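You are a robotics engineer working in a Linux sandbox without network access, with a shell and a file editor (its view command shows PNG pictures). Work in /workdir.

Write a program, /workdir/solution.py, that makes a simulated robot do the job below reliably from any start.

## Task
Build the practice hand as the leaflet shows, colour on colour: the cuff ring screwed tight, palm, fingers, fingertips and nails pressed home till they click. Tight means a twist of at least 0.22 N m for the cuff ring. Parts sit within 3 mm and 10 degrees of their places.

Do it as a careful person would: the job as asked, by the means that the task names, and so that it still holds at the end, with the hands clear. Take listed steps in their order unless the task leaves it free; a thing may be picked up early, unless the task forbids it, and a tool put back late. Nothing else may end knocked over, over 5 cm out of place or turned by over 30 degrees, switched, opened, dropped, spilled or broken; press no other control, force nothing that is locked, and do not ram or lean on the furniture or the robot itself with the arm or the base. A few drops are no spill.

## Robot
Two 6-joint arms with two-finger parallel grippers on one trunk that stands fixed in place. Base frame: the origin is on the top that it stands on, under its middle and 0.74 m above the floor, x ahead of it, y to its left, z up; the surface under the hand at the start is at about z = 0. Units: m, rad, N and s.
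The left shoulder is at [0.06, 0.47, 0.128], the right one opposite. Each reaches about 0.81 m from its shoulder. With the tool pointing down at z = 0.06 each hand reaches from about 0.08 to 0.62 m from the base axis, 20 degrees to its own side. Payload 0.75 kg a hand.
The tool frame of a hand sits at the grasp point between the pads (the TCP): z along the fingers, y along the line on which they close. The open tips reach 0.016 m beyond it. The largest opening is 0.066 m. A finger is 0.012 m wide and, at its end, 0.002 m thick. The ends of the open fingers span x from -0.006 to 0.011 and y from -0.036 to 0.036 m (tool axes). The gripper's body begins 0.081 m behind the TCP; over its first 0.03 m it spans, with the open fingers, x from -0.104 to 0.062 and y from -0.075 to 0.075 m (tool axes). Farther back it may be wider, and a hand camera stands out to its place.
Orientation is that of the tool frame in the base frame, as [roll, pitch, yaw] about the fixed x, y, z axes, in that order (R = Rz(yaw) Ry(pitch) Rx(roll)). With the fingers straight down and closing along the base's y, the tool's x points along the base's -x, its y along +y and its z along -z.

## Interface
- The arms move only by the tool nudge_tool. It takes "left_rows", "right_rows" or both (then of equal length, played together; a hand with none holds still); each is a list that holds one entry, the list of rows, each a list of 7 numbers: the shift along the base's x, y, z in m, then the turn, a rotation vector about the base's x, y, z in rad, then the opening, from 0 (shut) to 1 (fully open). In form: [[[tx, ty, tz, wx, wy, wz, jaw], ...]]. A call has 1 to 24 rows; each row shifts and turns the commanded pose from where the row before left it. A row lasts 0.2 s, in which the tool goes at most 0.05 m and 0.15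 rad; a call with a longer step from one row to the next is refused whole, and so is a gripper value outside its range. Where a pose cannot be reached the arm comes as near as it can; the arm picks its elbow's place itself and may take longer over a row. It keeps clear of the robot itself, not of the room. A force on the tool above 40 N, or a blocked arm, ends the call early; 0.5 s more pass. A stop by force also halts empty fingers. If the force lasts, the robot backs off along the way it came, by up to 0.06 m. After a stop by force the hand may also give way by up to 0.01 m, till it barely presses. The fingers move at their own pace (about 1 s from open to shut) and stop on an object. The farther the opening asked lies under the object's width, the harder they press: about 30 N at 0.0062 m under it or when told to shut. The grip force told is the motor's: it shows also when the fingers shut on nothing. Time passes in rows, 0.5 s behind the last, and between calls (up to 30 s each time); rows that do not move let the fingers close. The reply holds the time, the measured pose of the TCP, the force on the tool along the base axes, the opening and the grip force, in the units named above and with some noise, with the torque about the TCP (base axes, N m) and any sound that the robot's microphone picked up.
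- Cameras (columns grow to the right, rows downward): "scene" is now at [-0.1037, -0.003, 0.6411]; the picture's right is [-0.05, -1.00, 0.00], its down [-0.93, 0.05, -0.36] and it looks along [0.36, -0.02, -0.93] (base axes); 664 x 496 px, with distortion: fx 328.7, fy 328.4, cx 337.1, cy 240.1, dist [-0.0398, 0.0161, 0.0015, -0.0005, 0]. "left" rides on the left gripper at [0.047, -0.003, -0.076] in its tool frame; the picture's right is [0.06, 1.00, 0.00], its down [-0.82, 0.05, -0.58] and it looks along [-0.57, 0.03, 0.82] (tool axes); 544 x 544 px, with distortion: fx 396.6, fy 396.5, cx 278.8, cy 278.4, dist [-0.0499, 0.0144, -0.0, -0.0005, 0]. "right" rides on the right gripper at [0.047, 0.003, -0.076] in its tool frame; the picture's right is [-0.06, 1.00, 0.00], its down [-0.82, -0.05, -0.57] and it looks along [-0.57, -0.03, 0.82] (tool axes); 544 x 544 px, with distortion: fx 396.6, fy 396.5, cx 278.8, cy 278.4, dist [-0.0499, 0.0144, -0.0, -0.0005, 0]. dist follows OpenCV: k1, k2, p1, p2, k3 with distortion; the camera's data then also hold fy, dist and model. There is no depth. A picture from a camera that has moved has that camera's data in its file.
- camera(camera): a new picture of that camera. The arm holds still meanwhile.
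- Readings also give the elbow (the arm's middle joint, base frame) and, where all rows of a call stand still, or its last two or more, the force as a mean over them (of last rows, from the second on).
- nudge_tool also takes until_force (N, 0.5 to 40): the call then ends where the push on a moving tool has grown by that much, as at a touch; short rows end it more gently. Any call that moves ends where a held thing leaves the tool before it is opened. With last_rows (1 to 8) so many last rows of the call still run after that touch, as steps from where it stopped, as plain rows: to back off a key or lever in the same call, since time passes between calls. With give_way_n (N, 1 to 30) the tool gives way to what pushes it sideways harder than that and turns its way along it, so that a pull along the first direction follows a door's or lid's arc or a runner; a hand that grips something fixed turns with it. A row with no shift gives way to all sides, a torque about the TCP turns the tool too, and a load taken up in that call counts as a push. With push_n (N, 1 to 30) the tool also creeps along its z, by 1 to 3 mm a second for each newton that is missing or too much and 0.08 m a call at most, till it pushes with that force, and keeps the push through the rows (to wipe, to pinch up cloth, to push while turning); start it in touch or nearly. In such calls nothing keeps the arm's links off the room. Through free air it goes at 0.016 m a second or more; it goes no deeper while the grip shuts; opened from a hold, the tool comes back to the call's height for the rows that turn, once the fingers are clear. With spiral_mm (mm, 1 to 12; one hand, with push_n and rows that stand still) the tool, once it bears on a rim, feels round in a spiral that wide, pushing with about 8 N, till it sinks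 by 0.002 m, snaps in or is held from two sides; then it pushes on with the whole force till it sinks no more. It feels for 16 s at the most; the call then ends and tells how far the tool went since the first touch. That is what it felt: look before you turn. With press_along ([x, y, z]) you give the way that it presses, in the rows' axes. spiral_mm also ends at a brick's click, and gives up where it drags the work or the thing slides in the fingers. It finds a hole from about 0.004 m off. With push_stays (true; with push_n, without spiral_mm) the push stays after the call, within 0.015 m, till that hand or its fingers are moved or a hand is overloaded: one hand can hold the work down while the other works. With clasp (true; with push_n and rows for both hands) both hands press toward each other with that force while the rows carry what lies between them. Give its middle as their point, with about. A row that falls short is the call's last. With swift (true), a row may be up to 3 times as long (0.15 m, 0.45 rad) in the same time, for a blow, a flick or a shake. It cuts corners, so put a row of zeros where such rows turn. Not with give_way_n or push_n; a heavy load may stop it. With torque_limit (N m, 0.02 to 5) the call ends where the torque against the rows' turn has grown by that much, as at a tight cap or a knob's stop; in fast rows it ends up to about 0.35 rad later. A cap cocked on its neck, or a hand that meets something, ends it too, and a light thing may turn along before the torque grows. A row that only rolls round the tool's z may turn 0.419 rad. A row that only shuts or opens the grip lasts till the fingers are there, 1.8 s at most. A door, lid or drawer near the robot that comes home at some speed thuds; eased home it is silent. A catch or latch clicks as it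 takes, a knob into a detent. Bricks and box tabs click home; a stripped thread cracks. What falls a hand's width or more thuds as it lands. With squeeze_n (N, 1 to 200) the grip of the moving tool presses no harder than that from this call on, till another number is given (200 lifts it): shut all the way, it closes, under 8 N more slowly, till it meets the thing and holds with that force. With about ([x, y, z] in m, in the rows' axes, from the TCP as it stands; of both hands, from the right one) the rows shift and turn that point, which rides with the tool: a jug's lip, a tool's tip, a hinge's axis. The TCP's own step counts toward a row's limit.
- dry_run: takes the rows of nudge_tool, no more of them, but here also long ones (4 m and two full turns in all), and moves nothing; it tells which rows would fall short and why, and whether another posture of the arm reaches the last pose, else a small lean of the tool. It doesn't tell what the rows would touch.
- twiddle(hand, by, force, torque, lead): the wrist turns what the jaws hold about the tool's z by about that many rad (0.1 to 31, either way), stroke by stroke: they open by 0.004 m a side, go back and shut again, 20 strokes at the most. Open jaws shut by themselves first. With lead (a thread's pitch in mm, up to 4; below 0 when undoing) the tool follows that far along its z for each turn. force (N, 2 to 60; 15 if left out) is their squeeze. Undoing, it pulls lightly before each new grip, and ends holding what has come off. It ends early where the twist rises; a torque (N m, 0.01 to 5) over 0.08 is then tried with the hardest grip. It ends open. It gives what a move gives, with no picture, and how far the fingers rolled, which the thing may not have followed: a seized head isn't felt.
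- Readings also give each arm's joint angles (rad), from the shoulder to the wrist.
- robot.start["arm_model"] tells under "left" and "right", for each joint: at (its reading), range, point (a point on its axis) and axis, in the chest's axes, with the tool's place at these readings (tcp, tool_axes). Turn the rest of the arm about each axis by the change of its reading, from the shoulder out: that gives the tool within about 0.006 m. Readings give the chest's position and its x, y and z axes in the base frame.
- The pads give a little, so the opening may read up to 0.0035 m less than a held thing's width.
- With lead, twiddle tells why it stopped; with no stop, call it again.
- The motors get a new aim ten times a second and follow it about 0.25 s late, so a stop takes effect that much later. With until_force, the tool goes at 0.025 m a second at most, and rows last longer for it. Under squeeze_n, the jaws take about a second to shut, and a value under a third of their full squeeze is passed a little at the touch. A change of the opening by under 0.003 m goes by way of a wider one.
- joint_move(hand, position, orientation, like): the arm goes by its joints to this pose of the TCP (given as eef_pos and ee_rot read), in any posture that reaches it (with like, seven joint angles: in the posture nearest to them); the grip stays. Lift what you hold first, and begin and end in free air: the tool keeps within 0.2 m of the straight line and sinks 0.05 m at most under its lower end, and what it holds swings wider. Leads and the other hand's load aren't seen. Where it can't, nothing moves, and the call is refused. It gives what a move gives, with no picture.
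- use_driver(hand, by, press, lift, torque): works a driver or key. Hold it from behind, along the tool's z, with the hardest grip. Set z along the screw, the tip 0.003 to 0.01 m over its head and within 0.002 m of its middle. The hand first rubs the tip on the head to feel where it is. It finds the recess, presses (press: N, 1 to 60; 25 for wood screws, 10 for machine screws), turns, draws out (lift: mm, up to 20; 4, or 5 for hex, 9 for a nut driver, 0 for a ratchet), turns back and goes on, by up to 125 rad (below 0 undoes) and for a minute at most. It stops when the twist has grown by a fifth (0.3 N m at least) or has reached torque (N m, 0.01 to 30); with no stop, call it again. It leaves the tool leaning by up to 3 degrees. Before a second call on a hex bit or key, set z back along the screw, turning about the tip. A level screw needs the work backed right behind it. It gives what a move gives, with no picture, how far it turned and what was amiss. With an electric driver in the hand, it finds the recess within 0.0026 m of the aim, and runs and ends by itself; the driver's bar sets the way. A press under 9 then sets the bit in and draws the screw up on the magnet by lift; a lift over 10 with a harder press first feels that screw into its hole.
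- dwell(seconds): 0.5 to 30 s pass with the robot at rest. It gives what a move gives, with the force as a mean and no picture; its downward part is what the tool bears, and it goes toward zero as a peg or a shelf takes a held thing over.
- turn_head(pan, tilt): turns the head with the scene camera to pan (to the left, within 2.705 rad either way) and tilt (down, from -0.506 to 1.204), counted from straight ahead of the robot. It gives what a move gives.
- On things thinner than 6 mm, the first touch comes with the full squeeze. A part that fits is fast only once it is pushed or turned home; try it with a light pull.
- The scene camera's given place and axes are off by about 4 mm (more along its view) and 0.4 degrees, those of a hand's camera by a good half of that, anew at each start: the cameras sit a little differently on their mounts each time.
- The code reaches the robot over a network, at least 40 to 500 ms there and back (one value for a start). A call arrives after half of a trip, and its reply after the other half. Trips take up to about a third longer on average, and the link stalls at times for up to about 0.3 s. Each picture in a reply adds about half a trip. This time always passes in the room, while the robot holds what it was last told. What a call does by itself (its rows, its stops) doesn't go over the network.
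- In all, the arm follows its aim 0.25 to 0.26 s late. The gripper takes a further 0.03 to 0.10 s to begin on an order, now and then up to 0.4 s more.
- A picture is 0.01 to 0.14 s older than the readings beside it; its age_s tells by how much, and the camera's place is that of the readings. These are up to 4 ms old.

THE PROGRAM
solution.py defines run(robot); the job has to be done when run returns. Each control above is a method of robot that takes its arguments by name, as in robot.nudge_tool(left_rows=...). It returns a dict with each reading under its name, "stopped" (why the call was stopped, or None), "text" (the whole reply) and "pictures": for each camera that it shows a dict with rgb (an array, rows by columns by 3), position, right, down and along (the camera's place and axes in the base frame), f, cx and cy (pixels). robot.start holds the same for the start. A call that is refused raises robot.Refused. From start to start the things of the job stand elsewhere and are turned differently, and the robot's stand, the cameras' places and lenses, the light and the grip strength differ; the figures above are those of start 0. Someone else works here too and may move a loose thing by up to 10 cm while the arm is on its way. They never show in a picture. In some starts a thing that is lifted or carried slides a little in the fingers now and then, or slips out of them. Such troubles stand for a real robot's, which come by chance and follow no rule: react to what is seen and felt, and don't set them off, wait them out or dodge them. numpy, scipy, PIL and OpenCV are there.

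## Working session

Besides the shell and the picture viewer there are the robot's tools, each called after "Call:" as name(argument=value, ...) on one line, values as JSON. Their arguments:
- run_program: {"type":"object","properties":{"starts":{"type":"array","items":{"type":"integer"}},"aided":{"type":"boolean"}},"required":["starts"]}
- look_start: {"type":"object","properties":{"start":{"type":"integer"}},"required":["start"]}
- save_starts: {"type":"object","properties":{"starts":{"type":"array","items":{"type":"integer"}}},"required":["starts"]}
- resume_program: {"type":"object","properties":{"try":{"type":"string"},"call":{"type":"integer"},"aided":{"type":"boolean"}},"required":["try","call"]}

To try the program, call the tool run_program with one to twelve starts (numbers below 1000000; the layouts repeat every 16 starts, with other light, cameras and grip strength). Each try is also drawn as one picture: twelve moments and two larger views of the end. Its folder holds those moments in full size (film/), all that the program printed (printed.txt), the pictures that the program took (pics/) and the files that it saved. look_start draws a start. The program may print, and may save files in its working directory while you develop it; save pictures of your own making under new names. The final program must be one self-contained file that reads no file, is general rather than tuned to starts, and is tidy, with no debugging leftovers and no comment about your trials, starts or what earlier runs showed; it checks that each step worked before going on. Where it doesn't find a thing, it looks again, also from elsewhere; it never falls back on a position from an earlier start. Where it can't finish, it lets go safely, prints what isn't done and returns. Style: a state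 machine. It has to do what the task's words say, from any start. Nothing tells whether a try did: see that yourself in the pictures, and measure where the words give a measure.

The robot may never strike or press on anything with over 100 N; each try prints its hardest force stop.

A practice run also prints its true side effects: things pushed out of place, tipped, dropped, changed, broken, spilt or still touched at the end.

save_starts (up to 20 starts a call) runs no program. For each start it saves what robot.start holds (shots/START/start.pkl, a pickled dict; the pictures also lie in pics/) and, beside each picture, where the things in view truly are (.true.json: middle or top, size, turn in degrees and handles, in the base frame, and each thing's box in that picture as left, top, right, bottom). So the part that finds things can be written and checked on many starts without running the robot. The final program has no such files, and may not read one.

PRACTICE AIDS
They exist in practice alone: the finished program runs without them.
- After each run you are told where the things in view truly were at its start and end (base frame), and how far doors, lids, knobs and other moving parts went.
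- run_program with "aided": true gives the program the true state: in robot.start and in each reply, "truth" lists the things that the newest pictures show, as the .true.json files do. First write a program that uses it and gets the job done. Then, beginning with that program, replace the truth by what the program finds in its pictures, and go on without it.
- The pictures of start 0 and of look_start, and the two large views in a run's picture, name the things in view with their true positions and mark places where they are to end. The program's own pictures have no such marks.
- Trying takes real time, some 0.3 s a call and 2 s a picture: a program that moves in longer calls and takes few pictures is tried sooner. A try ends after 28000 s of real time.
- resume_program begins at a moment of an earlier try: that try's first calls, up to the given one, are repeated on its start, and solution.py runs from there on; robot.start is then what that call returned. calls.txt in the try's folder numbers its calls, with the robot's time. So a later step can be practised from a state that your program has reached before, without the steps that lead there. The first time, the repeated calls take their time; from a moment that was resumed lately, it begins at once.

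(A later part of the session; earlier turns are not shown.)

```bash
cd /workdir; cat src/g_plan.py src/i_move.py
```

```text
# ---------------------------------------------------------------- choosing holds, order and places

STEPS = [["wrist"], ["ring"], ["palm"]] + [[f"{colour} {kind}" for colour in COLOURS] for kind in ("finger", "tip", "nail")]
PARTS = [name for step in STEPS for name in step]
ENTRY = dict(wrist=0.012, ring=0.056, palm=0.013, finger=0.009, tip=0.009, nail=0.006)   # length of the way in
HOVER = 0.011           # the height over the way in from which a part is aimed
PAD_MIDDLE = 0.0024
BEARINGS = np.arange(36) * 10 * DEG
RELAY = 4.0             # the cost of setting a part down and taking it anew
ROLL_HEIGHT = dict(base=0.0315, ring=0.0385)     # of the grasp point while the hand turns these

Hold = namedtuple("Hold", "pose width gape")
Move = namedtuple("Move", "cost arm hold on goal final")     # the goal is given on that thing, or on the table


def kind_of(name):
    return name.rpartition(" ")[2]


def earlier_than(name):
    return PARTS[:PARTS.index(next(step for step in STEPS if name in step)[0])]


def leaning(bearing, lean):
    """The tool pointing down, then leant toward the bearing; the camera is below it for a lean above 0."""
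    return rot_z(bearing) @ rot_y(-lean) @ DOWN


def hold_at(point, turn, depth):
    return pose(np.asarray(point) - turn @ (PAD_MIDDLE, 0, depth), turn)


def back_off(T, distance):
    """Away from the work: half up, half back along the fingers."""
    way = UP - T[..., :3, 2]
    return shifted(T, distance * way / norm(way)[..., None])


def grips_of(name):
    """Rows of: grip point, width, depth in the jaws (all mm), bearings allowed, and {lean: cost}."""
    kind, flat, edge, round_ = kind_of(name), (0, 18), (9, 27), range(36)
    upright = {-15: 1.2, 0: 0.4, 12: 0.05, 24: 0, 35: 0.3, 45: 0.9}
    steep = {50: 2.0, 55: 1.8, 60: 1.8, 66: 2.2}
    if kind == "wrist":
        return [((0, 0, 27), 33, 6, flat, {0: 0.1, 12: 0, 24: 0.2, 35: 0.6, **steep}),
                ((0, 0, 27), 40, 6, (7, 8, 9, 10, 11, 25, 26, 27, 28, 29), {12: 2.5, **steep})]
    if kind == "ring":
        return [((0, 0, 9), 57.6, 9.5, round_, {0: 0, 15: 1, 30: 1.5})]
    if kind == "palm":
        return [((2, 0, 78), 24, 6, flat, {-15: 0.8, 0: 0, 12: 0.05, 24: 0.3, 35: 0.8}),
                ((0, 0, 11), 45, 6, edge, {50: 2.2, 54: 2.0, 58: 1.8, 64: 1.8, 72: 2.2})]
    size = DIM[name]
    if kind == "finger":
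        return [((0, 0, 18), 2 * size[0], 8, round_, upright),
                ((0.9 * size[2], 0, size[3] - 7), 2 * size[1], 11, round_, steep)]
    if kind == "tip":
        return [((0, 0, 17), 2 * size[1], 8, round_, upright), ((0, 0, size[2] - 4), 2 * size[1], 11, round_, steep)]
    return [((0, 1.5 - size[1], 26.5), 3, 8, flat,
             {-34: 2.4, -24: 1.6, -12: 0.8, 0: 0.3, 8: 0.1, 16: 0, 24: 0, 32: 0.4, 40: 1.2}),
            ((0, -1, 9), size[0], 14, edge, {55: 3.0, 62: 3.0, 70: 3.3})]


class Holds:
    """The ways to hold a part: the tool's poses in the part's frame."""

    def __init__(self, name):
        rows = [(point, width, depth, bearings, lean, cost)
                for point, width, depth, bearings, leans in grips_of(name) for lean, cost in leans.items()]
        self.all_round = np.array([hold_at(np.array(point) * MM, leaning(BEARINGS, lean * DEG), depth * MM)
                                   for point, _, depth, _, lean, _ in rows])
        self.row, self.bearing = np.array([(r, b) for r, row in enumerate(rows) for b in row[3]]).T
        self.poses = self.all_round[self.row, self.bearing]
        self.row_width = np.array([row[1] for row in rows]) * MM
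        self.width = self.row_width[self.row]
        self.lean, self.cost = np.array([row[4:] for row in rows], float)[self.row].T

    def __getitem__(self, k):
        return Hold(self.poses[k], self.width[k], gape(self.width[k]))


holds_of = lru_cache(None)(Holds)


def gape(width):
    return np.minimum(width + 0.015, OPENING)


def loosened(width):
    return np.minimum(width + 0.008, OPENING)


def way_to_take(T):
    return [T, back_off(T, 0.025), back_off(T, 0.055), shifted(T, 0.03 * UP)]


def way_to_seat(T, kind):
    above = shifted(T, (ENTRY[kind] + HOVER) * UP)
    return [T, above, back_off(above, 0.02), back_off(T, 0.035)]


@lru_cache(None)
def goal_of(name):
    """A part's place in the base's frame."""
    if name == "base":
        return np.eye(4)
    parent, T = seat_of(name)
    return goal_of(parent) @ T


@lru_cache(None)
def crowding(name, other):
    """The room that each hold on a part leaves to another part of the hand, on the way to its seat."""
    holds = holds_of(name)
    if other == seat_of(name)[0] and kind_of(name) == "nail":
        return np.where(holds.lean < 50, PLENTY, -1)
    blocks = Obstacles(blocks_of(shape_of(other), goal_of(other)))
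    return np.min([blocks.hand_room(T, [holds.width, loosened(holds.width)])
                   for T in way_to_seat(goal_of(name) @ holds.poses, kind_of(name))[::3]], 0)


def over_axis(arm, point, roll=0.0):
    """The tool pointing down with the last joint's axis through this point."""
    turn = leaning(heading(point - arm.shoulder) - roll, 0)
    return pose(point + turn @ (arm.flange[:3, 3] * (1, 1, 0)), turn)


class Planner:
    """Costs are arrays over arms and holds; an infinite one rules a way out."""

    def __init__(self, world):
        self.world, self.failures = world, []

    def space(self, arm, names):
        return Space(self.world, arm, [thing for thing in self.world.things.values() if thing.name in names])

    def grudge(self, name, arm):
        """What speaks against each hold on the part, because one like it has failed."""
        poses = holds_of(name).poses
        return sum(2.5 * np.exp(-((poses - move.hold.pose)[:, :3, :3] ** 2).sum((1, 2)) / 0.3)
                   for failed, move in self.failures if failed == name and move.arm is arm)

    def taking(self, thing, gone=()):
        holds, costs = holds_of(thing.name), []
        T = thing.place @ holds.poses
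        downward = T[:, 2, 2] < -np.cos(50 * DEG) if tilt_of(thing.place) > 1 else np.ones(len(T), bool)
        for arm in self.world.arms:
            cost, width = np.full(len(T), np.inf), holds.width[downward]
            cost[downward] = self.space(arm, [thing.name, *gone]).strain(way_to_take(T[downward]), [width, gape(width)])
            costs.append(cost + holds.cost + self.grudge(thing.name, arm))
        return np.array(costs)

    @staticmethod
    def reaching(name, base, spaces, wanted):
        """The cost of bringing a part to its seat, with the wanted holds."""
        holds = holds_of(name)
        costs, width = np.full((2, len(wanted)), np.inf), holds.width[wanted]
        way = way_to_seat(base @ goal_of(name) @ holds.poses[wanted], kind_of(name))
        for cost, space in zip(costs, spaces):
            cost[wanted] = space.strain(way, [width, loosened(width)]) if wanted.any() else np.inf
        return costs

    @staticmethod
    def any_spin(name, costs):
        """The ring may go on turned any way: for each hold, the cheapest one that differs only by a spin."""
        holds, best = holds_of(name), np.indices(costs.shape)[1]
        for row in np.unique(holds.row) if name == "ring" else ():
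            alike = np.flatnonzero(holds.row == row)
            best[:, alike] = alike[costs[:, alike].argmin(1), None]
        return np.take_along_axis(costs, best, 1), best

    def seating(self, thing):
        parent = seat_of(thing.name)[0]
        spaces = [self.space(arm, [thing.name] + [parent] * (thing.kind == "nail")) for arm in self.world.arms]
        return self.reaching(thing.name, self.world["base"].place, spaces, crowding(thing.name, parent) > TIGHTEST)

    def rolling(self, name, base):
        """The arm that can turn the base or the ring farthest at one go, and the ends of its stroke."""
        strokes = [(arm, self.space(arm, ["base", "wrist", "ring"]).free_roll(
            over_axis(arm, base[:3, 3] * (1, 1, 0) + ROLL_HEIGHT[name] * UP))) for arm in self.world.arms]
        return max(((arm, ends) for arm, ends in strokes if ends is not None), default=None,
                   key=lambda stroke: np.ptp(stroke[1][:, 5]) + min(leeway(stroke[1].mean(0)), 0.3) - 0.3 * is_parked(stroke[0]))

    def stances(self, thing):
        """Places to set a part down, and the turns that it may have at each."""
        world = self.world
        others = [t for t in world.things.values() if t is not thing]
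        if thing.kind == "nail":
            slots = [world["nail board"].place @ slot_of(k) for k in range(5)]
            return ([T for T in slots if all(norm(t.place[:3, 3] - T[:3, 3]) > 0.03 for t in others if t.kind == "nail")],
                    np.arange(36) % 18 == 0)
        grid = np.array([(x, y, 0.012) for x in np.arange(0.05, 0.46, 0.015) for y in np.arange(-0.36, 0.37, 0.015)])
        grid = grid[[cv2.pointPolygonTest(world.table, (x, y), True) > 0.01 for x, y, _ in grid]]
        blocks = furniture(world)[1:] + world.strangers + [b for t in others for b in blocks_of(t.shape, t.place)]
        room = Obstacles(blocks).room(grid[:, None], norm(thing.shape.points[:, :2]).max(), 0.05)
        spots, merit = [], np.where(room > 0.012, room - 0.03 * np.abs(grid[:, 1]), -1)
        while merit.max() > -1 and len(spots) < 20:
            spots.append(grid[merit.argmax()] * (1, 1, 0))
            merit[norm(grid - spots[-1]) < 0.06] = -1
        return [pose(spot) for spot in spots], np.ones(36, bool)

    def standing(self, thing, spots, turns):
        """The cost of holding the part at each stance, over arms, holds, spots and turns."""
        holds = holds_of(thing.name)
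        around = (holds.bearing[:, None] + np.arange(36)) % 36
        wanted = np.zeros(holds.all_round.shape[:2], bool)
        wanted[holds.row[:, None], around[:, turns]] = True
        T = np.array(spots)[:, None] @ holds.all_round[wanted]
        width = holds.row_width[np.nonzero(wanted)[0]]
        costs = np.full((2, len(spots)) + wanted.shape, np.inf)
        for cost, arm in zip(costs, self.world.arms):
            space = self.space(arm, [thing.name] + ["nail board"] * (thing.kind == "nail"))
            cost[:, wanted] = space.strain(way_to_take(T)[::2], [gape(width)])
        return np.where(turns, costs[:, :, holds.row[:, None], around], np.inf).transpose(0, 2, 1, 3)

    def holding(self, thing, move):
        """In place of the cost of taking a part: the hold that it is in, which costs nothing."""
        costs = np.full((2, len(holds_of(thing.name).poses)), np.inf)
        unlike = ((holds_of(thing.name).poses - inv(thing.T))[:, :3] * (1, 1, 1, 10)) ** 2
        costs[self.world.arms.index(move.arm), unlike.sum((1, 2)).argmin()] = 0
        return costs

    def move(self, thing, taking, direct=True):
        """The next thing to do with a part: which arm holds it how, and whether it must be set down first."""
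        world, holds = self.world, holds_of(thing.name)
        seating, alike = self.any_spin(thing.name, self.seating(thing))
        onward, relay = seating, np.full(seating.shape + (1, 1), np.inf)
        if not direct or (taking + seating).min() > RELAY + taking.min() + seating.min():
            spots, turns = self.stances(thing)
            standing = self.standing(thing, spots, turns) if spots else relay
            for _ in range(2):
                relay = RELAY + standing + np.minimum((standing + (holds.cost + onward)[..., None, None]).min((0, 1)), 100)
                onward = np.minimum(seating, relay.min((2, 3)))
        if not direct:
            onward, seating = relay.min((2, 3)), seating + np.inf
        a, k = np.unravel_index((taking + onward).argmin(), taking.shape)
        cost, arm = taking[a, k] + onward[a, k], world.arms[a]
        if onward[a, k] == seating[a, k]:
            parent, T = seat_of(thing.name)
            return Move(cost, arm, holds[k], world[parent], T @ holds.poses[alike[a, k]] @ inv(holds.poses[k]), True)
        spot, turn = np.unravel_index(relay[a, k].argmin(), relay.shape[2:])
        T = spots[spot] @ pose(turn=rot_z(BEARINGS[turn]))
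        on = world["nail board"] if thing.kind == "nail" else None
        return Move(cost, arm, holds[k], on, T if on is None else inv(on.place) @ T, False)

    def fetching(self, name):
        """The cost of getting a part into each hold, with a rough price for going by way of the table."""
        if name not in self.world.things:
            return np.tile(holds_of(name).cost, (2, 1))
        taking = self.taking(self.world[name], earlier_than(name))
        detour = np.minimum(taking.min(1), 8) + RELAY + 1
        detour = detour[:, None] + 30 * np.isinf(taking).all(1)[:, None] if kind_of(name) == "nail" else detour.min()
        return np.minimum(taking, detour + holds_of(name).cost)

    def order(self, names, base, fetching):
        """The cost and the order of one step's parts, found by taking the hand apart again."""
        step = next(step for step in STEPS if names[0] in step)
        there = ["base"] + earlier_than(names[0]) + [name for name in step if name not in names]
        spaces = [self.space(arm, PARTS + ["base"]) for arm in self.world.arms]
        rooms = {name: np.min([crowding(name, other) for other in there], 0) for name in names}
        ways = {name: fetching[name] + self.any_spin(name, self.reaching(name, base, spaces, rooms[name] > TIGHTEST))[0]
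                for name in names}

        def cost(name, before):
            room = np.min([rooms[name]] + [crowding(name, other) for other in before if other != name], 0)
            return min((ways[name] + pinch(room)).min(), 100)

        left, order, total = list(names), [], 0.0
        while left:
            last = min(left, key=lambda name: cost(name, left) - cost(name, []))
            total += cost(last, left)
            left.remove(last)
            order.insert(0, last)
        return total, order

    def place_for_base(self):
        """Where the base should stand, and how it should be turned, for all that is to come."""
        world = self.world
        now = world["base"].place
        fetching = {name: self.fetching(name) for name in PARTS}
        blocks = furniture(world)[1:] + world.strangers + [
            b for t in world.things.values() if t.name != "base" for b in blocks_of(t.shape, t.place)]
        spots = world.base_home + np.array([far * level(a) for far in (0.02, 0.036) for a in np.arange(8) * 45 * DEG])
        room = Obstacles(blocks).room(np.linspace(now[:3, 3], spots, 4, axis=1)[:, 1:] + 0.008 * UP, DIM["base"][0] * MM)
        spots = [now[:3, 3]] + list(spots[room > 0.01])

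        @lru_cache(None)
        def cost(spot, turn):
            base = pose(spots[spot], rot_z(turn * DEG) @ now[:3, :3])
            stroke = self.rolling("ring", base)
            effort = 5 * (spot > 0) + 0.7 * (turn != 0) + abs(wrap(turn * DEG)) / 4
            return (effort + (100 if stroke is None else 6 / np.ptp(stroke[1][:, 5]))
                    + sum(self.order(step, base, fetching)[0] for step in STEPS))

        best = []
        for turn in sorted(range(0, 360, 20), key=lambda turn: cost(0, turn))[:2]:
            spot = min(range(len(spots)), key=lambda spot: cost(spot, turn))
            best += [(cost(spot, (turn + more) % 360), spot, turn + more) for more in (-20, -10, 0, 10, 20)]
        _, spot, turn = min(best)
        return pose(spots[spot], rot_z(turn * DEG) @ now[:3, :3])
# ---------------------------------------------------------------- getting about

PARKED = np.array([0.0, -0.3, 1.5, 0.0, 1.8, 0.0])
SIGHT = np.array([-0.44, 0.0, 0.9])         # a line of sight between the open jaws, in the tool's frame


def travel(world, arm, goal, jaw=None):
    """Takes the arm round everything to these joint readings."""
    if leeway(goal) < -0.05:
        raise Unreachable(f"the {arm.side} arm does not reach there")
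    width = arm.width if jaw is None else max(arm.width, jaw * OPENING)
    for _ in range(3):
        path = Space(world, arm, load=arm.held).route(arm.q, goal, width)
        if path is None:
            raise Unreachable(f"the {arm.side} arm finds no free way")
        arm.follow([q for q in path for _ in range(2)][:-1], jaw=jaw, pace=0.75)
        if np.abs(arm.q - goal).max() < 2.5 * DEG:
            return
        arm.sync()
    raise Trouble(f"the {arm.side} arm does not get where it should")


def is_parked(arm):
    return np.abs(arm.q - PARKED).max() < 0.1


def park(world, arm):
    if not is_parked(arm):
        travel(world, arm, PARKED)


def withdraw(world, arm):
    """Opens the jaws a little and takes them back from whatever they are at."""
    if is_parked(arm):
        return
    arm.relax()
    arm.grip(loosened(arm.width))
    ways = [back_off(arm.T, 0.04), shifted(arm.T, 0.04 * UP), shifted(arm.T, -0.04 * arm.T[:3, 2])]
    strain = Space(world, arm).strain([np.array(ways)], [arm.width])
    if strain.min() < np.inf:
        arm.go(ways[strain.argmin()], pace=0.4)


def take_turn(world, arm):
    """One arm works at a time."""
    for other in world.arms:
        if other is not arm:
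            park(world, other)


def viewpoint(world, point, distance, arms, shun=(), leave_out=()):
    """An arm and its joint readings for a clear look at the point, not from the bearings to be shunned."""
    bearing, lean, far = (a.ravel() for a in np.meshgrid(BEARINGS[::2], np.array([0, 10, 22, 35]) * DEG,
                                                         distance * np.array([1, 1.2, 1.5])))
    turn, best = leaning(bearing, lean), (np.inf, None, None)
    for arm in arms:
        space = Space(world, arm)
        eye = point - far[:, None] * (turn @ SIGHT)
        T = pose(eye - turn @ arm.eye[:3, 3], turn)
        q = arm.joints_at(T)
        cost = (space.strain([T, shifted(T, -0.015 * UP)], [OPENING]) + 3 * np.abs(lean - 10 * DEG)
                + 5 * (far / distance - 1) + 0.8 * np.nan_to_num(sweep(q, arm.q)) + 1.5 * is_parked(arm))
        ray = np.linspace(np.broadcast_to(point, eye.shape), eye, 12, axis=1)[:, 2:]
        cost += 3 * (Space(world, arm, leave_out).room(ray, 0.012) < 0)
        for seen in shun:
            cost += 4 * np.clip(1 - np.abs(wrap(bearing - seen)) / (100 * DEG), 0, 1)
        if cost.min() < best[0]:
            best = cost.min(), arm, q[cost.argmin()]
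    if best[1] is None:
        raise Unreachable("no arm can look there")
    return best[1:]


def look_at(world, point, distance, arms=None, shun=(), leave_out=()):
    shun = list(shun)
    for _ in range(3):
        arm, q = viewpoint(world, point, distance, arms or world.arms, shun, leave_out)
        try:
            take_turn(world, arm)
            travel(world, arm, q, jaw=1.0)
            return arm.picture()
        except Unreachable:
            shun.append(heading((arm.pose_at(q) @ arm.eye)[:3, 2]))
    raise Unreachable("no arm can look there")
```

```bash
cd /workdir; cat src/k_work.py src/l_job.py
```

```text
# ---------------------------------------------------------------- handling the parts

# Spreads of a held part's pose, along and about the tool's axes.
GRIPPED = np.array([0.0006, 0.001, 0.0006, 2 * DEG, 2 * DEG, 2 * DEG])
SLID = np.array([0.001, 0.0002, 0.001, 0.5 * DEG, 2.5 * DEG, 1 * DEG])
PADS = np.array([PAD_MIDDLE, 0.0, 0.009])
PUSH = 2.5              # N, one step of pressing
MOST_PUSHES = 10
FEELERS = [(0, 0), (0, 0), (0, 0), (1.5, 0), (-1.5, 0), (0, 1.5), (0, -1.5), (2, 2), (-2, -2), (2, -2), (-2, 2)]    # mm
RING_REST = 0.004       # how much higher the ring lies before it is screwed
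UNSCREWED = np.array([0.0007, 0.0007, 0.001, 1.2 * DEG, 1.2 * DEG, 1 * DEG])
PITCH = 0.002
WIND_UP = 4.5 * DEG     # how far the wrist winds up before the base follows
TIGHT = 0.36            # N m over what the turning hand's own friction reads


class Lost(Trouble):
    """A thing does not show where it should."""

    def __init__(self, thing):
        super().__init__(f"the {thing.name} is not where it was")
        self.thing = thing


def find_again(world, arm, things, spread):
    """A look at the things, the first of which may have been shifted meanwhile."""
    view = arm.picture()
    for share in (0.4, 1.5):
        world.belief.loosen(things[0].chain()[-1], spread * share)
        if world.look(view, things):
            return view
    raise Lost(things[0])


class Handling:
    """One arm takes one part to its goal."""

    def __init__(self, world, thing, move):
        self.world, self.thing, self.move, self.arm, self.aborted = world, thing, move, move.arm, False

    # taking

    def grasp_pose(self):
        return self.thing.place @ self.move.hold.pose

    def approach(self):
        """Brings the open jaws before the part. False if it is turned otherwise than thought."""
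        world, arm, thing = self.world, self.arm, self.thing
        take_turn(world, arm)
        arm.sync()
        travel(world, arm, arm.joints_at(back_off(self.grasp_pose(), 0.055)), self.move.hold.gape / OPENING)
        before, spread = thing.place, resting_spread(thing.chain()[-1].T)
        recheck(world, find_again(world, arm, [thing], spread), thing, spread)
        return norm(gap(thing.place, before) * np.repeat((1 / 0.015, 1 / (12 * DEG)), 3)) < 1

    def grasp(self):
        world, arm, thing = self.world, self.arm, self.thing
        arm.go(back_off(self.grasp_pose(), 0.025))
        find_again(world, arm, [thing], resting_spread(thing.chain()[-1].T) / 4)
        for distance in (0.012, 0.004):
            arm.go(back_off(self.grasp_pose(), distance), pace=0.4)
        if not arm.settle(self.grasp_pose(), PADS, 0.001, 4):
            raise Lost(thing)
        arm.grip(0)
        if not max(self.move.hold.width - 0.006, 0.001) < arm.width < self.move.hold.width + 0.004:
            raise Lost(thing)
        T = inv(arm.T) @ thing.place
        world.put(thing.name, shifted(T, (0, -(T @ self.move.hold.pose)[1, 3], 0)), self.about_pads(T, GRIPPED), arm)
        arm.held = thing

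    @staticmethod
    def about_pads(T, spread):
        lever = np.eye(6)
        lever[:3, 3:] = np.cross(np.eye(3), T[:3, 3] - PADS).T
        return lever @ covariance(spread) @ lever.T

    def lift(self):
        """False if the part turns out to be held otherwise than planned."""
        arm, thing = self.arm, self.thing
        start = arm.T
        for height in (0.008, 0.03):
            arm.go(shifted(start, height * UP), pace=0.3, free=height > 0.01)
        view = arm.picture()
        self.see_held(view)
        recheck(self.world, view, thing, self.about_pads(thing.T, 2 * GRIPPED))
        return norm(gap(inv(thing.T), self.move.hold.pose)[3:]) < 10 * DEG

    def see_held(self, view):
        """Measures how the part sits in the jaws, where it may have slid."""
        world, thing = self.world, self.thing
        for share in (0.4, 2, 5):
            world.belief.loosen(thing, self.about_pads(thing.T, SLID * share))
            if self.arm.width > 0.001 and world.look(view, [thing]):
                return
        raise Lost(thing)

    # putting

    @property
    def goal(self):
        return self.move.goal if self.move.on is None else self.move.on.place @ self.move.goal

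    @property
    def entry(self):
        return 0.0 if self.move.on is None else ENTRY[self.thing.kind]

    @property
    def bottom(self):
        return RING_REST * (self.thing.kind == "ring" and self.move.final)

    @property
    def clicks(self):
        return self.move.final and self.thing.kind not in ("wrist", "ring")

    @property
    def error(self):
        return self.thing.place[:3, 3] - self.goal[:3, 3]

    def tool_at(self, height, aside=0):
        return shifted(self.goal, height * UP + aside) @ inv(self.thing.T)

    def carry(self):
        """Brings the part over its goal, high enough to touch nothing before it has looked."""
        world, arm = self.world, self.arm
        heights = self.entry + HOVER + np.arange(0.01, 0.07, 0.01)
        q = arm.joints_at(np.array([self.tool_at(height) for height in heights]))
        room = Space(world, arm, load=self.thing).room_at(np.nan_to_num(q), [arm.width])
        merit = np.where(leeway(q) > 0, np.minimum(room, 0.009) - 0.02 * heights, -1)
        travel(world, arm, q[merit.argmax()] if merit.max() > -1 else arm.joints_at(self.tool_at(self.entry + HOVER)))
        if self.move.on is not None:
            self.aim(STANDING / 3)
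        while self.error[2] > self.entry + HOVER + 0.02:
            arm.go(self.tool_at(self.error[2] - 0.015))

    def aim(self, spread):
        """Looks at the held part together with the nearest thing that shows of what it goes on."""
        world, view, chain = self.world, self.arm.picture(), self.move.on.chain()
        self.see_held(view)
        for share in (1, 3):
            world.belief.loosen(chain[-1], spread * share)
            if any(world.look(view, [self.thing, landmark]) for landmark in chain):
                return
        raise Lost(self.move.on)

    def lower(self, bottom, aside=0):
        """Goes down in short steps, till the part is there or does not follow."""
        while not self.arm.clicked and self.error[2] > bottom + 0.001:
            before = self.error[2]
            self.arm.go(self.tool_at(max(before - 0.006, bottom - 0.002), aside), pace=0.1, free=False)
            if before - self.error[2] < 0.001:
                break

    def insert(self):
        """Finds the way into the seat; where the part lands on the rim, it is lifted and aimed anew."""
        world, arm, thing, entry = self.world, self.arm, self.thing, self.entry
        for feeler in FEELERS:
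            aside, arm.clicked = np.r_[feeler, 0] * MM, False
            arm.go(self.tool_at(entry + HOVER))
            self.aim(STANDING / 30)
            arm.go(self.tool_at(entry + 0.006, aside), pace=0.3)
            arm.settle(self.tool_at(entry + 0.0025, aside), thing.T[:3, 3], 0.0007, 5)
            self.lower(self.bottom, aside)
            if thing.kind == "nail" and self.error[2] > 0.003:
                self.press(2)
            if arm.clicked or self.error[2] < min(entry - 0.0018, self.bottom + 0.008):
                if self.press_home():
                    return
            elif abs(self.error[2] - entry) < 0.002:
                world.touch(thing, self.move.on, self.error[2] - entry, 0.0004)
            self.draw_out()
        raise Trouble(f"the {thing.name} does not go in")

    def press(self, pushes):
        arm, start = self.arm, self.error
        for _ in range(pushes):
            if arm.clicked or norm((self.error - start)[:2]) > 0.004:
                break
            arm.push(self.thing.place[:3, 3], -PUSH * UP)

    def press_home(self):
        """Whether the part is all the way in. If no click is heard where one is due, a light pull tells."""
        arm = self.arm
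        self.press(MOST_PUSHES if self.clicks else 1)
        if arm.clicked or not self.clicks:
            return arm.clicked or self.error[2] < self.bottom + 0.003
        arm.relax()
        self.aim(STANDING / 10)
        for _ in range(2):
            arm.push(self.thing.place[:3, 3], PUSH * UP)
        return self.error[2] < 0.0012

    def draw_out(self):
        """Lifts the part straight up, till it is clear of its seat."""
        for _ in range(int(self.entry / 0.005) + 3):
            if self.error[2] > self.entry + 0.004:
                return
            self.arm.go(shifted(self.arm.T, 0.008 * UP), pace=0.3, free=False)
        raise Trouble(f"the {self.thing.name} is stuck")

    def set_down(self):
        self.arm.clicked = False
        self.see_held(self.arm.picture())
        self.arm.go(self.tool_at(0.008), pace=0.4)
        self.lower(-0.004)

    def let_go(self):
        """Leaves the part where it is meant to be, and looks whether it stays."""
        world, arm, thing, move = self.world, self.arm, self.thing, self.move
        arm.relax()
        if move.on is None:
            world.put(thing.name, laid(thing.place, 0), STANDING / 3)
        else:
            spread = SEATED if self.clicks else UNSCREWED if self.bottom else IN_SLOT
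            world.put(thing.name, shifted(move.goal, self.bottom * UP), spread, move.on)
        arm.held, start = None, arm.T
        arm.grip(loosened(move.hold.width))
        for distance in (0.012, 0.035):
            arm.go(back_off(start, distance), pace=0.4)
        find_again(world, arm, [thing], STANDING / 3)

    # when it goes wrong

    def still_holds(self):
        self.arm.grip(0)
        return self.arm.width > max(self.move.hold.width - 0.008, 0.001)

    def abort(self):
        """Gets the part clear of its goal, to be set down elsewhere."""
        self.aborted = True
        if norm(self.error[:2]) < 0.01:
            self.draw_out()

    def abandon(self):
        """Lowers the part onto whatever is under it and lets go; where it then is has to be found out."""
        world, arm = self.world, self.arm
        try:
            for _ in range(30 * self.still_holds()):
                height = arm.T[2, 3]
                arm.go(shifted(arm.T, -0.009 * UP), pace=0.3, free=False)
                if height - arm.T[2, 3] < 0.003:
                    break
        except Trouble:
            arm.relax()
        arm.held = None
        world.forget(self.thing)


class Turning:
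    """The upright hand turns the base or the ring with its last joint, stroke by stroke."""

    def __init__(self, world, planner):
        self.world, self.planner, self.arm, self.twists = world, planner, None, [0.1]

    def take_hold(self, name, angle):
        """Grips for a turn by the angle (clockwise). Gives how much of it there is room for."""
        world, base = self.world, self.world["base"]
        stroke = self.planner.rolling(name, base.place)
        if stroke is None:
            raise Unreachable(f"no hand has room to turn the {name}")
        arm, (least, most) = stroke[0], stroke[1][:, 5]
        self.arm, angle = arm, np.clip(angle, least - most, most - least)
        first = np.clip(0, least + abs(angle) / 2, most - abs(angle) / 2) - angle / 2

        def tool_at(height):
            return over_axis(arm, base.place[:3, 3] * (1, 1, 0) + (ROLL_HEIGHT[name] + height) * UP, first)

        take_turn(world, arm)
        travel(world, arm, arm.joints_at(tool_at(0.055)), 1.0)
        for height, spread in ((0.03, STANDING), (0.012, STANDING / 5)):
            find_again(world, arm, [base], spread)
            arm.go(tool_at(height))
        arm.go(tool_at(0.004), pace=0.3)
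        if not arm.settle(tool_at(0), PADS, 0.0008, 4):
            raise Lost(world[name])
        arm.grip(0)
        if abs(arm.width - 2 * MM * (DIM["base"][2] if name == "base" else DIM["ring"][0])) > 0.004:
            raise Lost(world[name])
        return angle

    def release(self):
        arm = self.arm
        arm.relax()
        arm.grip(OPENING)
        arm.go(shifted(arm.T, 0.015 * UP), pace=0.4)
        arm.go(shifted(arm.T, 0.04 * UP))

    def move_base(self, goal):
        """One stroke toward the goal, with the base gripped by its boss."""
        world, base = self.world, self.world["base"]
        turn = gap(base.place, goal)[5]
        angle = self.take_hold("base", turn + WIND_UP * np.sign(turn))
        arm, grip = self.arm, inv(self.arm.T) @ base.place
        arm.roll(angle, pace=0.5)
        for _ in range(16):
            step = (goal - arm.T @ grip)[:3, 3] * (1, 1, 0)
            if norm(step) < 0.012:
                break
            arm.push(arm.T[:3, 3], 2 * step / norm(step))
        turn = rot_z(WIND_UP * np.sign(angle) - angle) @ base.place[:3, :3]
        world.put("base", pose((arm.T @ grip)[:3, 3] * (1, 1, 0), turn), STANDING * (0.5, 0.5, 1, 1, 1, 3))
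        self.release()
        if not recheck(world, arm.picture(), base, STANDING)[0]:
            raise Lost(base)

    def screw(self, angle):
        """One stroke on the ring. Gives how far it has turned, and whether it is tight."""
        angle = self.take_hold("ring", angle)
        arm, start, tight = self.arm, self.arm.q[5], False
        if angle < 0:
            arm.roll(angle, PITCH * angle / (2 * np.pi), pace=0.5)
        arm.push(arm.T[:3, 3], -PUSH * UP)
        for _ in range(15):
            more = min(start + angle - arm.q[5], 0.8)
            if tight or more < 0.1:
                break
            if arm.roll(more, PITCH * more / (2 * np.pi), pace=0.5, torque_limit=0.15):
                self.twists.append(arm.torque[2])
            else:
                tight = self.tighten(start + angle)
        turned = arm.q[5] - start
        self.release()
        return turned, tight

    def tighten(self, end):
        """Creeps on. True once the twist is high enough, or stays up while the jaws slip."""
        arm, twists = self.arm, []
        arm.relax()
        arm.push(arm.T[:3, 3], -2 * PUSH * UP)
        while len(twists) < 14 and arm.q[5] < end:
            arm.roll(2.5 * DEG)
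            twists.append(arm.torque[2] - np.median(self.twists))
            if len(twists) > 2 and min(twists[-2:]) > TIGHT:
                return True
            if len(twists) > 4 and max(twists[-3:]) < 0.1:
                return False
        return len(twists) > 8 and np.median(twists[-6:]) > 0.7 * TIGHT
# ---------------------------------------------------------------- the state machine

State = Enum("State", "READY SURVEY CHOOSE TURN_BASE SCREW APPROACH GRASP CARRY PUT LET_GO RECOVER INSPECT FINISH END")
PATIENCE = 8            # setbacks that one step may have
HOPELESS = 90           # the cost from which a move leads nowhere


class Job:
    """Each state is a method that gives the next state. Trouble in any of them leads to RECOVER."""

    def __init__(self, robot):
        self.world = World(robot)
        self.surveyor, self.planner = Survey(self.world), Planner(self.world)
        self.turning, self.handling = Turning(self.world, self.planner), None
        self.task, self.setbacks, self.doubted = "finding the parts", Counter(), []
        self.base_goal, self.strokes, self.screwed, self.tight = None, 0, 0.0, False

    def run(self):
        state = State.READY
        while state is not State.END:
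            try:
                state = getattr(self, state.name.lower())()
            except (Trouble, self.world.robot.Refused) as trouble:
                state = self.set_back(trouble, state)

    def set_back(self, trouble, state):
        print(f"{self.task}: {trouble}")
        self.setbacks[self.task] += 1
        if isinstance(trouble, Lost):
            self.doubted.append(trouble.thing)
        if self.handling:
            self.planner.failures.append((self.handling.thing.name, self.handling.move))
        if self.setbacks[self.task] > PATIENCE + 3:
            return State.END if state is State.FINISH else State.FINISH
        return State.RECOVER

    def is_seated(self, name):
        things = self.world.things
        return name in things and things[name].on is not None and things[name].on is things.get(seat_of(name)[0])

    def ready(self):
        for arm in self.world.arms:
            self.world.find_jaws(arm)
            arm.sync()
        self.world.strangers = [(pose([0.3, 0, 0.06]), (0.25, 0.36, 0.06), 0)]
        return State.SURVEY

    def survey(self):
        self.surveyor.run(self.doubted)
        self.doubted = []
        return State.CHOOSE

    def choose(self):
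        world, planner, self.handling = self.world, self.planner, None
        if not self.is_seated("ring"):
            self.screwed, self.tight = 0.0, False
        elif not self.tight:
            return State.SCREW
        names = next(filter(None, ([name for name in step if not self.is_seated(name)] for step in STEPS)), None)
        if names is None:
            return State.INSPECT
        if names == ["wrist"] and self.base_is_amiss():
            return State.TURN_BASE
        found = [name for name in names if name in world.things]
        if not found:
            self.task = f"finding the {names[0]}"
            self.setbacks[self.task] += 3
            return State.SURVEY if self.setbacks[self.task] < PATIENCE else State.FINISH
        options = []
        for name in planner.order(names, world["base"].place, {name: planner.fetching(name) for name in names})[1]:
            if name in found and all(move.cost > 12 for _, move in options):
                options.append((name, planner.move(world[name], planner.taking(world[name]))))
        name, move = min(options, key=lambda option: option[1].cost)
        self.task = f"the {name}"
        if move.cost > HOPELESS:
            self.doubted.append(world[name])
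            raise Unreachable("no hand can bring it to its place")
        self.handling = Handling(world, world[name], move)
        return State.APPROACH

    def base_is_amiss(self):
        """Whether the base should first be turned so that the hands reach all its places well."""
        world = self.world
        if self.base_goal is None or norm((self.base_goal - world["base"].place)[:3, 3]) > 0.05:
            self.base_goal = self.planner.place_for_base()
        step = gap(self.base_goal, world["base"].place)
        return self.strokes < 6 and (abs(step[5]) > 8 * DEG or norm(step[:3]) > 0.02)

    def turn_base(self):
        self.task, self.strokes = "the base", self.strokes + 1
        self.turning.move_base(self.base_goal)
        return State.CHOOSE

    def screw(self):
        world, self.task = self.world, "the ring"
        turned, tight = self.turning.screw(2 * np.pi)
        self.screwed += turned
        if tight and self.screwed < 1.2 * np.pi:
            self.screwed += self.turning.screw(-self.screwed - 0.5)[0]
            raise Trouble("it went on askew")
        if not tight and self.screwed > 10 * np.pi:
            self.screwed = 0.0
            raise Lost(world["ring"])
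        rest = 0 if tight else max(RING_REST - PITCH * self.screwed / (2 * np.pi), 0)
        world.put("ring", shifted(seat_of("ring")[1], rest * UP), UNSCREWED, world["base"])
        if tight:
            self.tight = True
            world.put("wrist", seat_of("wrist")[1], SEATED * (2, 2, 1, 1, 1, 4), world["base"])
            find_again(world, self.turning.arm, [world["ring"], world["wrist"]], STANDING)
        return State.CHOOSE

    def approach(self):
        if self.handling.approach():
            return State.GRASP
        self.setbacks[self.task] += 0.5
        return State.CHOOSE if self.setbacks[self.task] < PATIENCE else State.FINISH

    def grasp(self):
        self.handling.grasp()
        if not self.handling.lift():
            self.plan_anew(direct=True)
        return State.CARRY

    def plan_anew(self, direct):
        handling = self.handling
        move = self.planner.move(handling.thing, self.planner.holding(handling.thing, handling.move), direct)
        if np.isinf(move.cost):
            raise Unreachable("there is no place for it")
        handling.move = move

    def carry(self):
        self.handling.carry()
        return State.PUT

    def put(self):
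        if self.handling.move.on is None:
            self.handling.set_down()
        else:
            self.handling.insert()
        return State.LET_GO

    def let_go(self):
        self.handling.let_go()
        if self.handling.move.final:
            print(f"{self.task} is in place")
        else:
            self.setbacks[self.task] += 1
        return State.CHOOSE if self.setbacks[self.task] < PATIENCE else State.FINISH

    def recover(self):
        """Puts down what is still held, frees the hands and takes stock."""
        world, handling = self.world, self.handling
        if handling and handling.arm.held:
            if handling.still_holds() and not handling.aborted:
                handling.abort()
                self.plan_anew(direct=False)
                return State.CARRY
            handling.abandon()
        self.handling = None
        for arm in world.arms:
            withdraw(world, arm)
        return State.SURVEY if self.setbacks[self.task] < PATIENCE else State.FINISH

    def inspect(self):
        """A nail at its place shows that all under it still holds, too."""
        self.task = "the last look"
        for name in STEPS[-1]:
            if not self.surveyor.confirm(self.world[name]):
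                self.doubted += self.world[name].chain()
        if self.doubted:
            raise Trouble("something has come off")
        return State.FINISH

    def finish(self):
        undone = [name for name in PARTS if not self.is_seated(name)] + ["screwing the ring tight"] * (not self.tight)
        print("Not done: " + ", ".join(undone) if undone else "The hand is built.")
        self.task = "clearing the hands"
        self.setbacks[self.task] += 2 * PATIENCE
        if self.handling and self.handling.arm.held:
            self.handling.abandon()
        for arm in self.world.arms:
            withdraw(self.world, arm)
            park(self.world, arm)
        return State.END


def run(robot):
    Job(robot).run()
```

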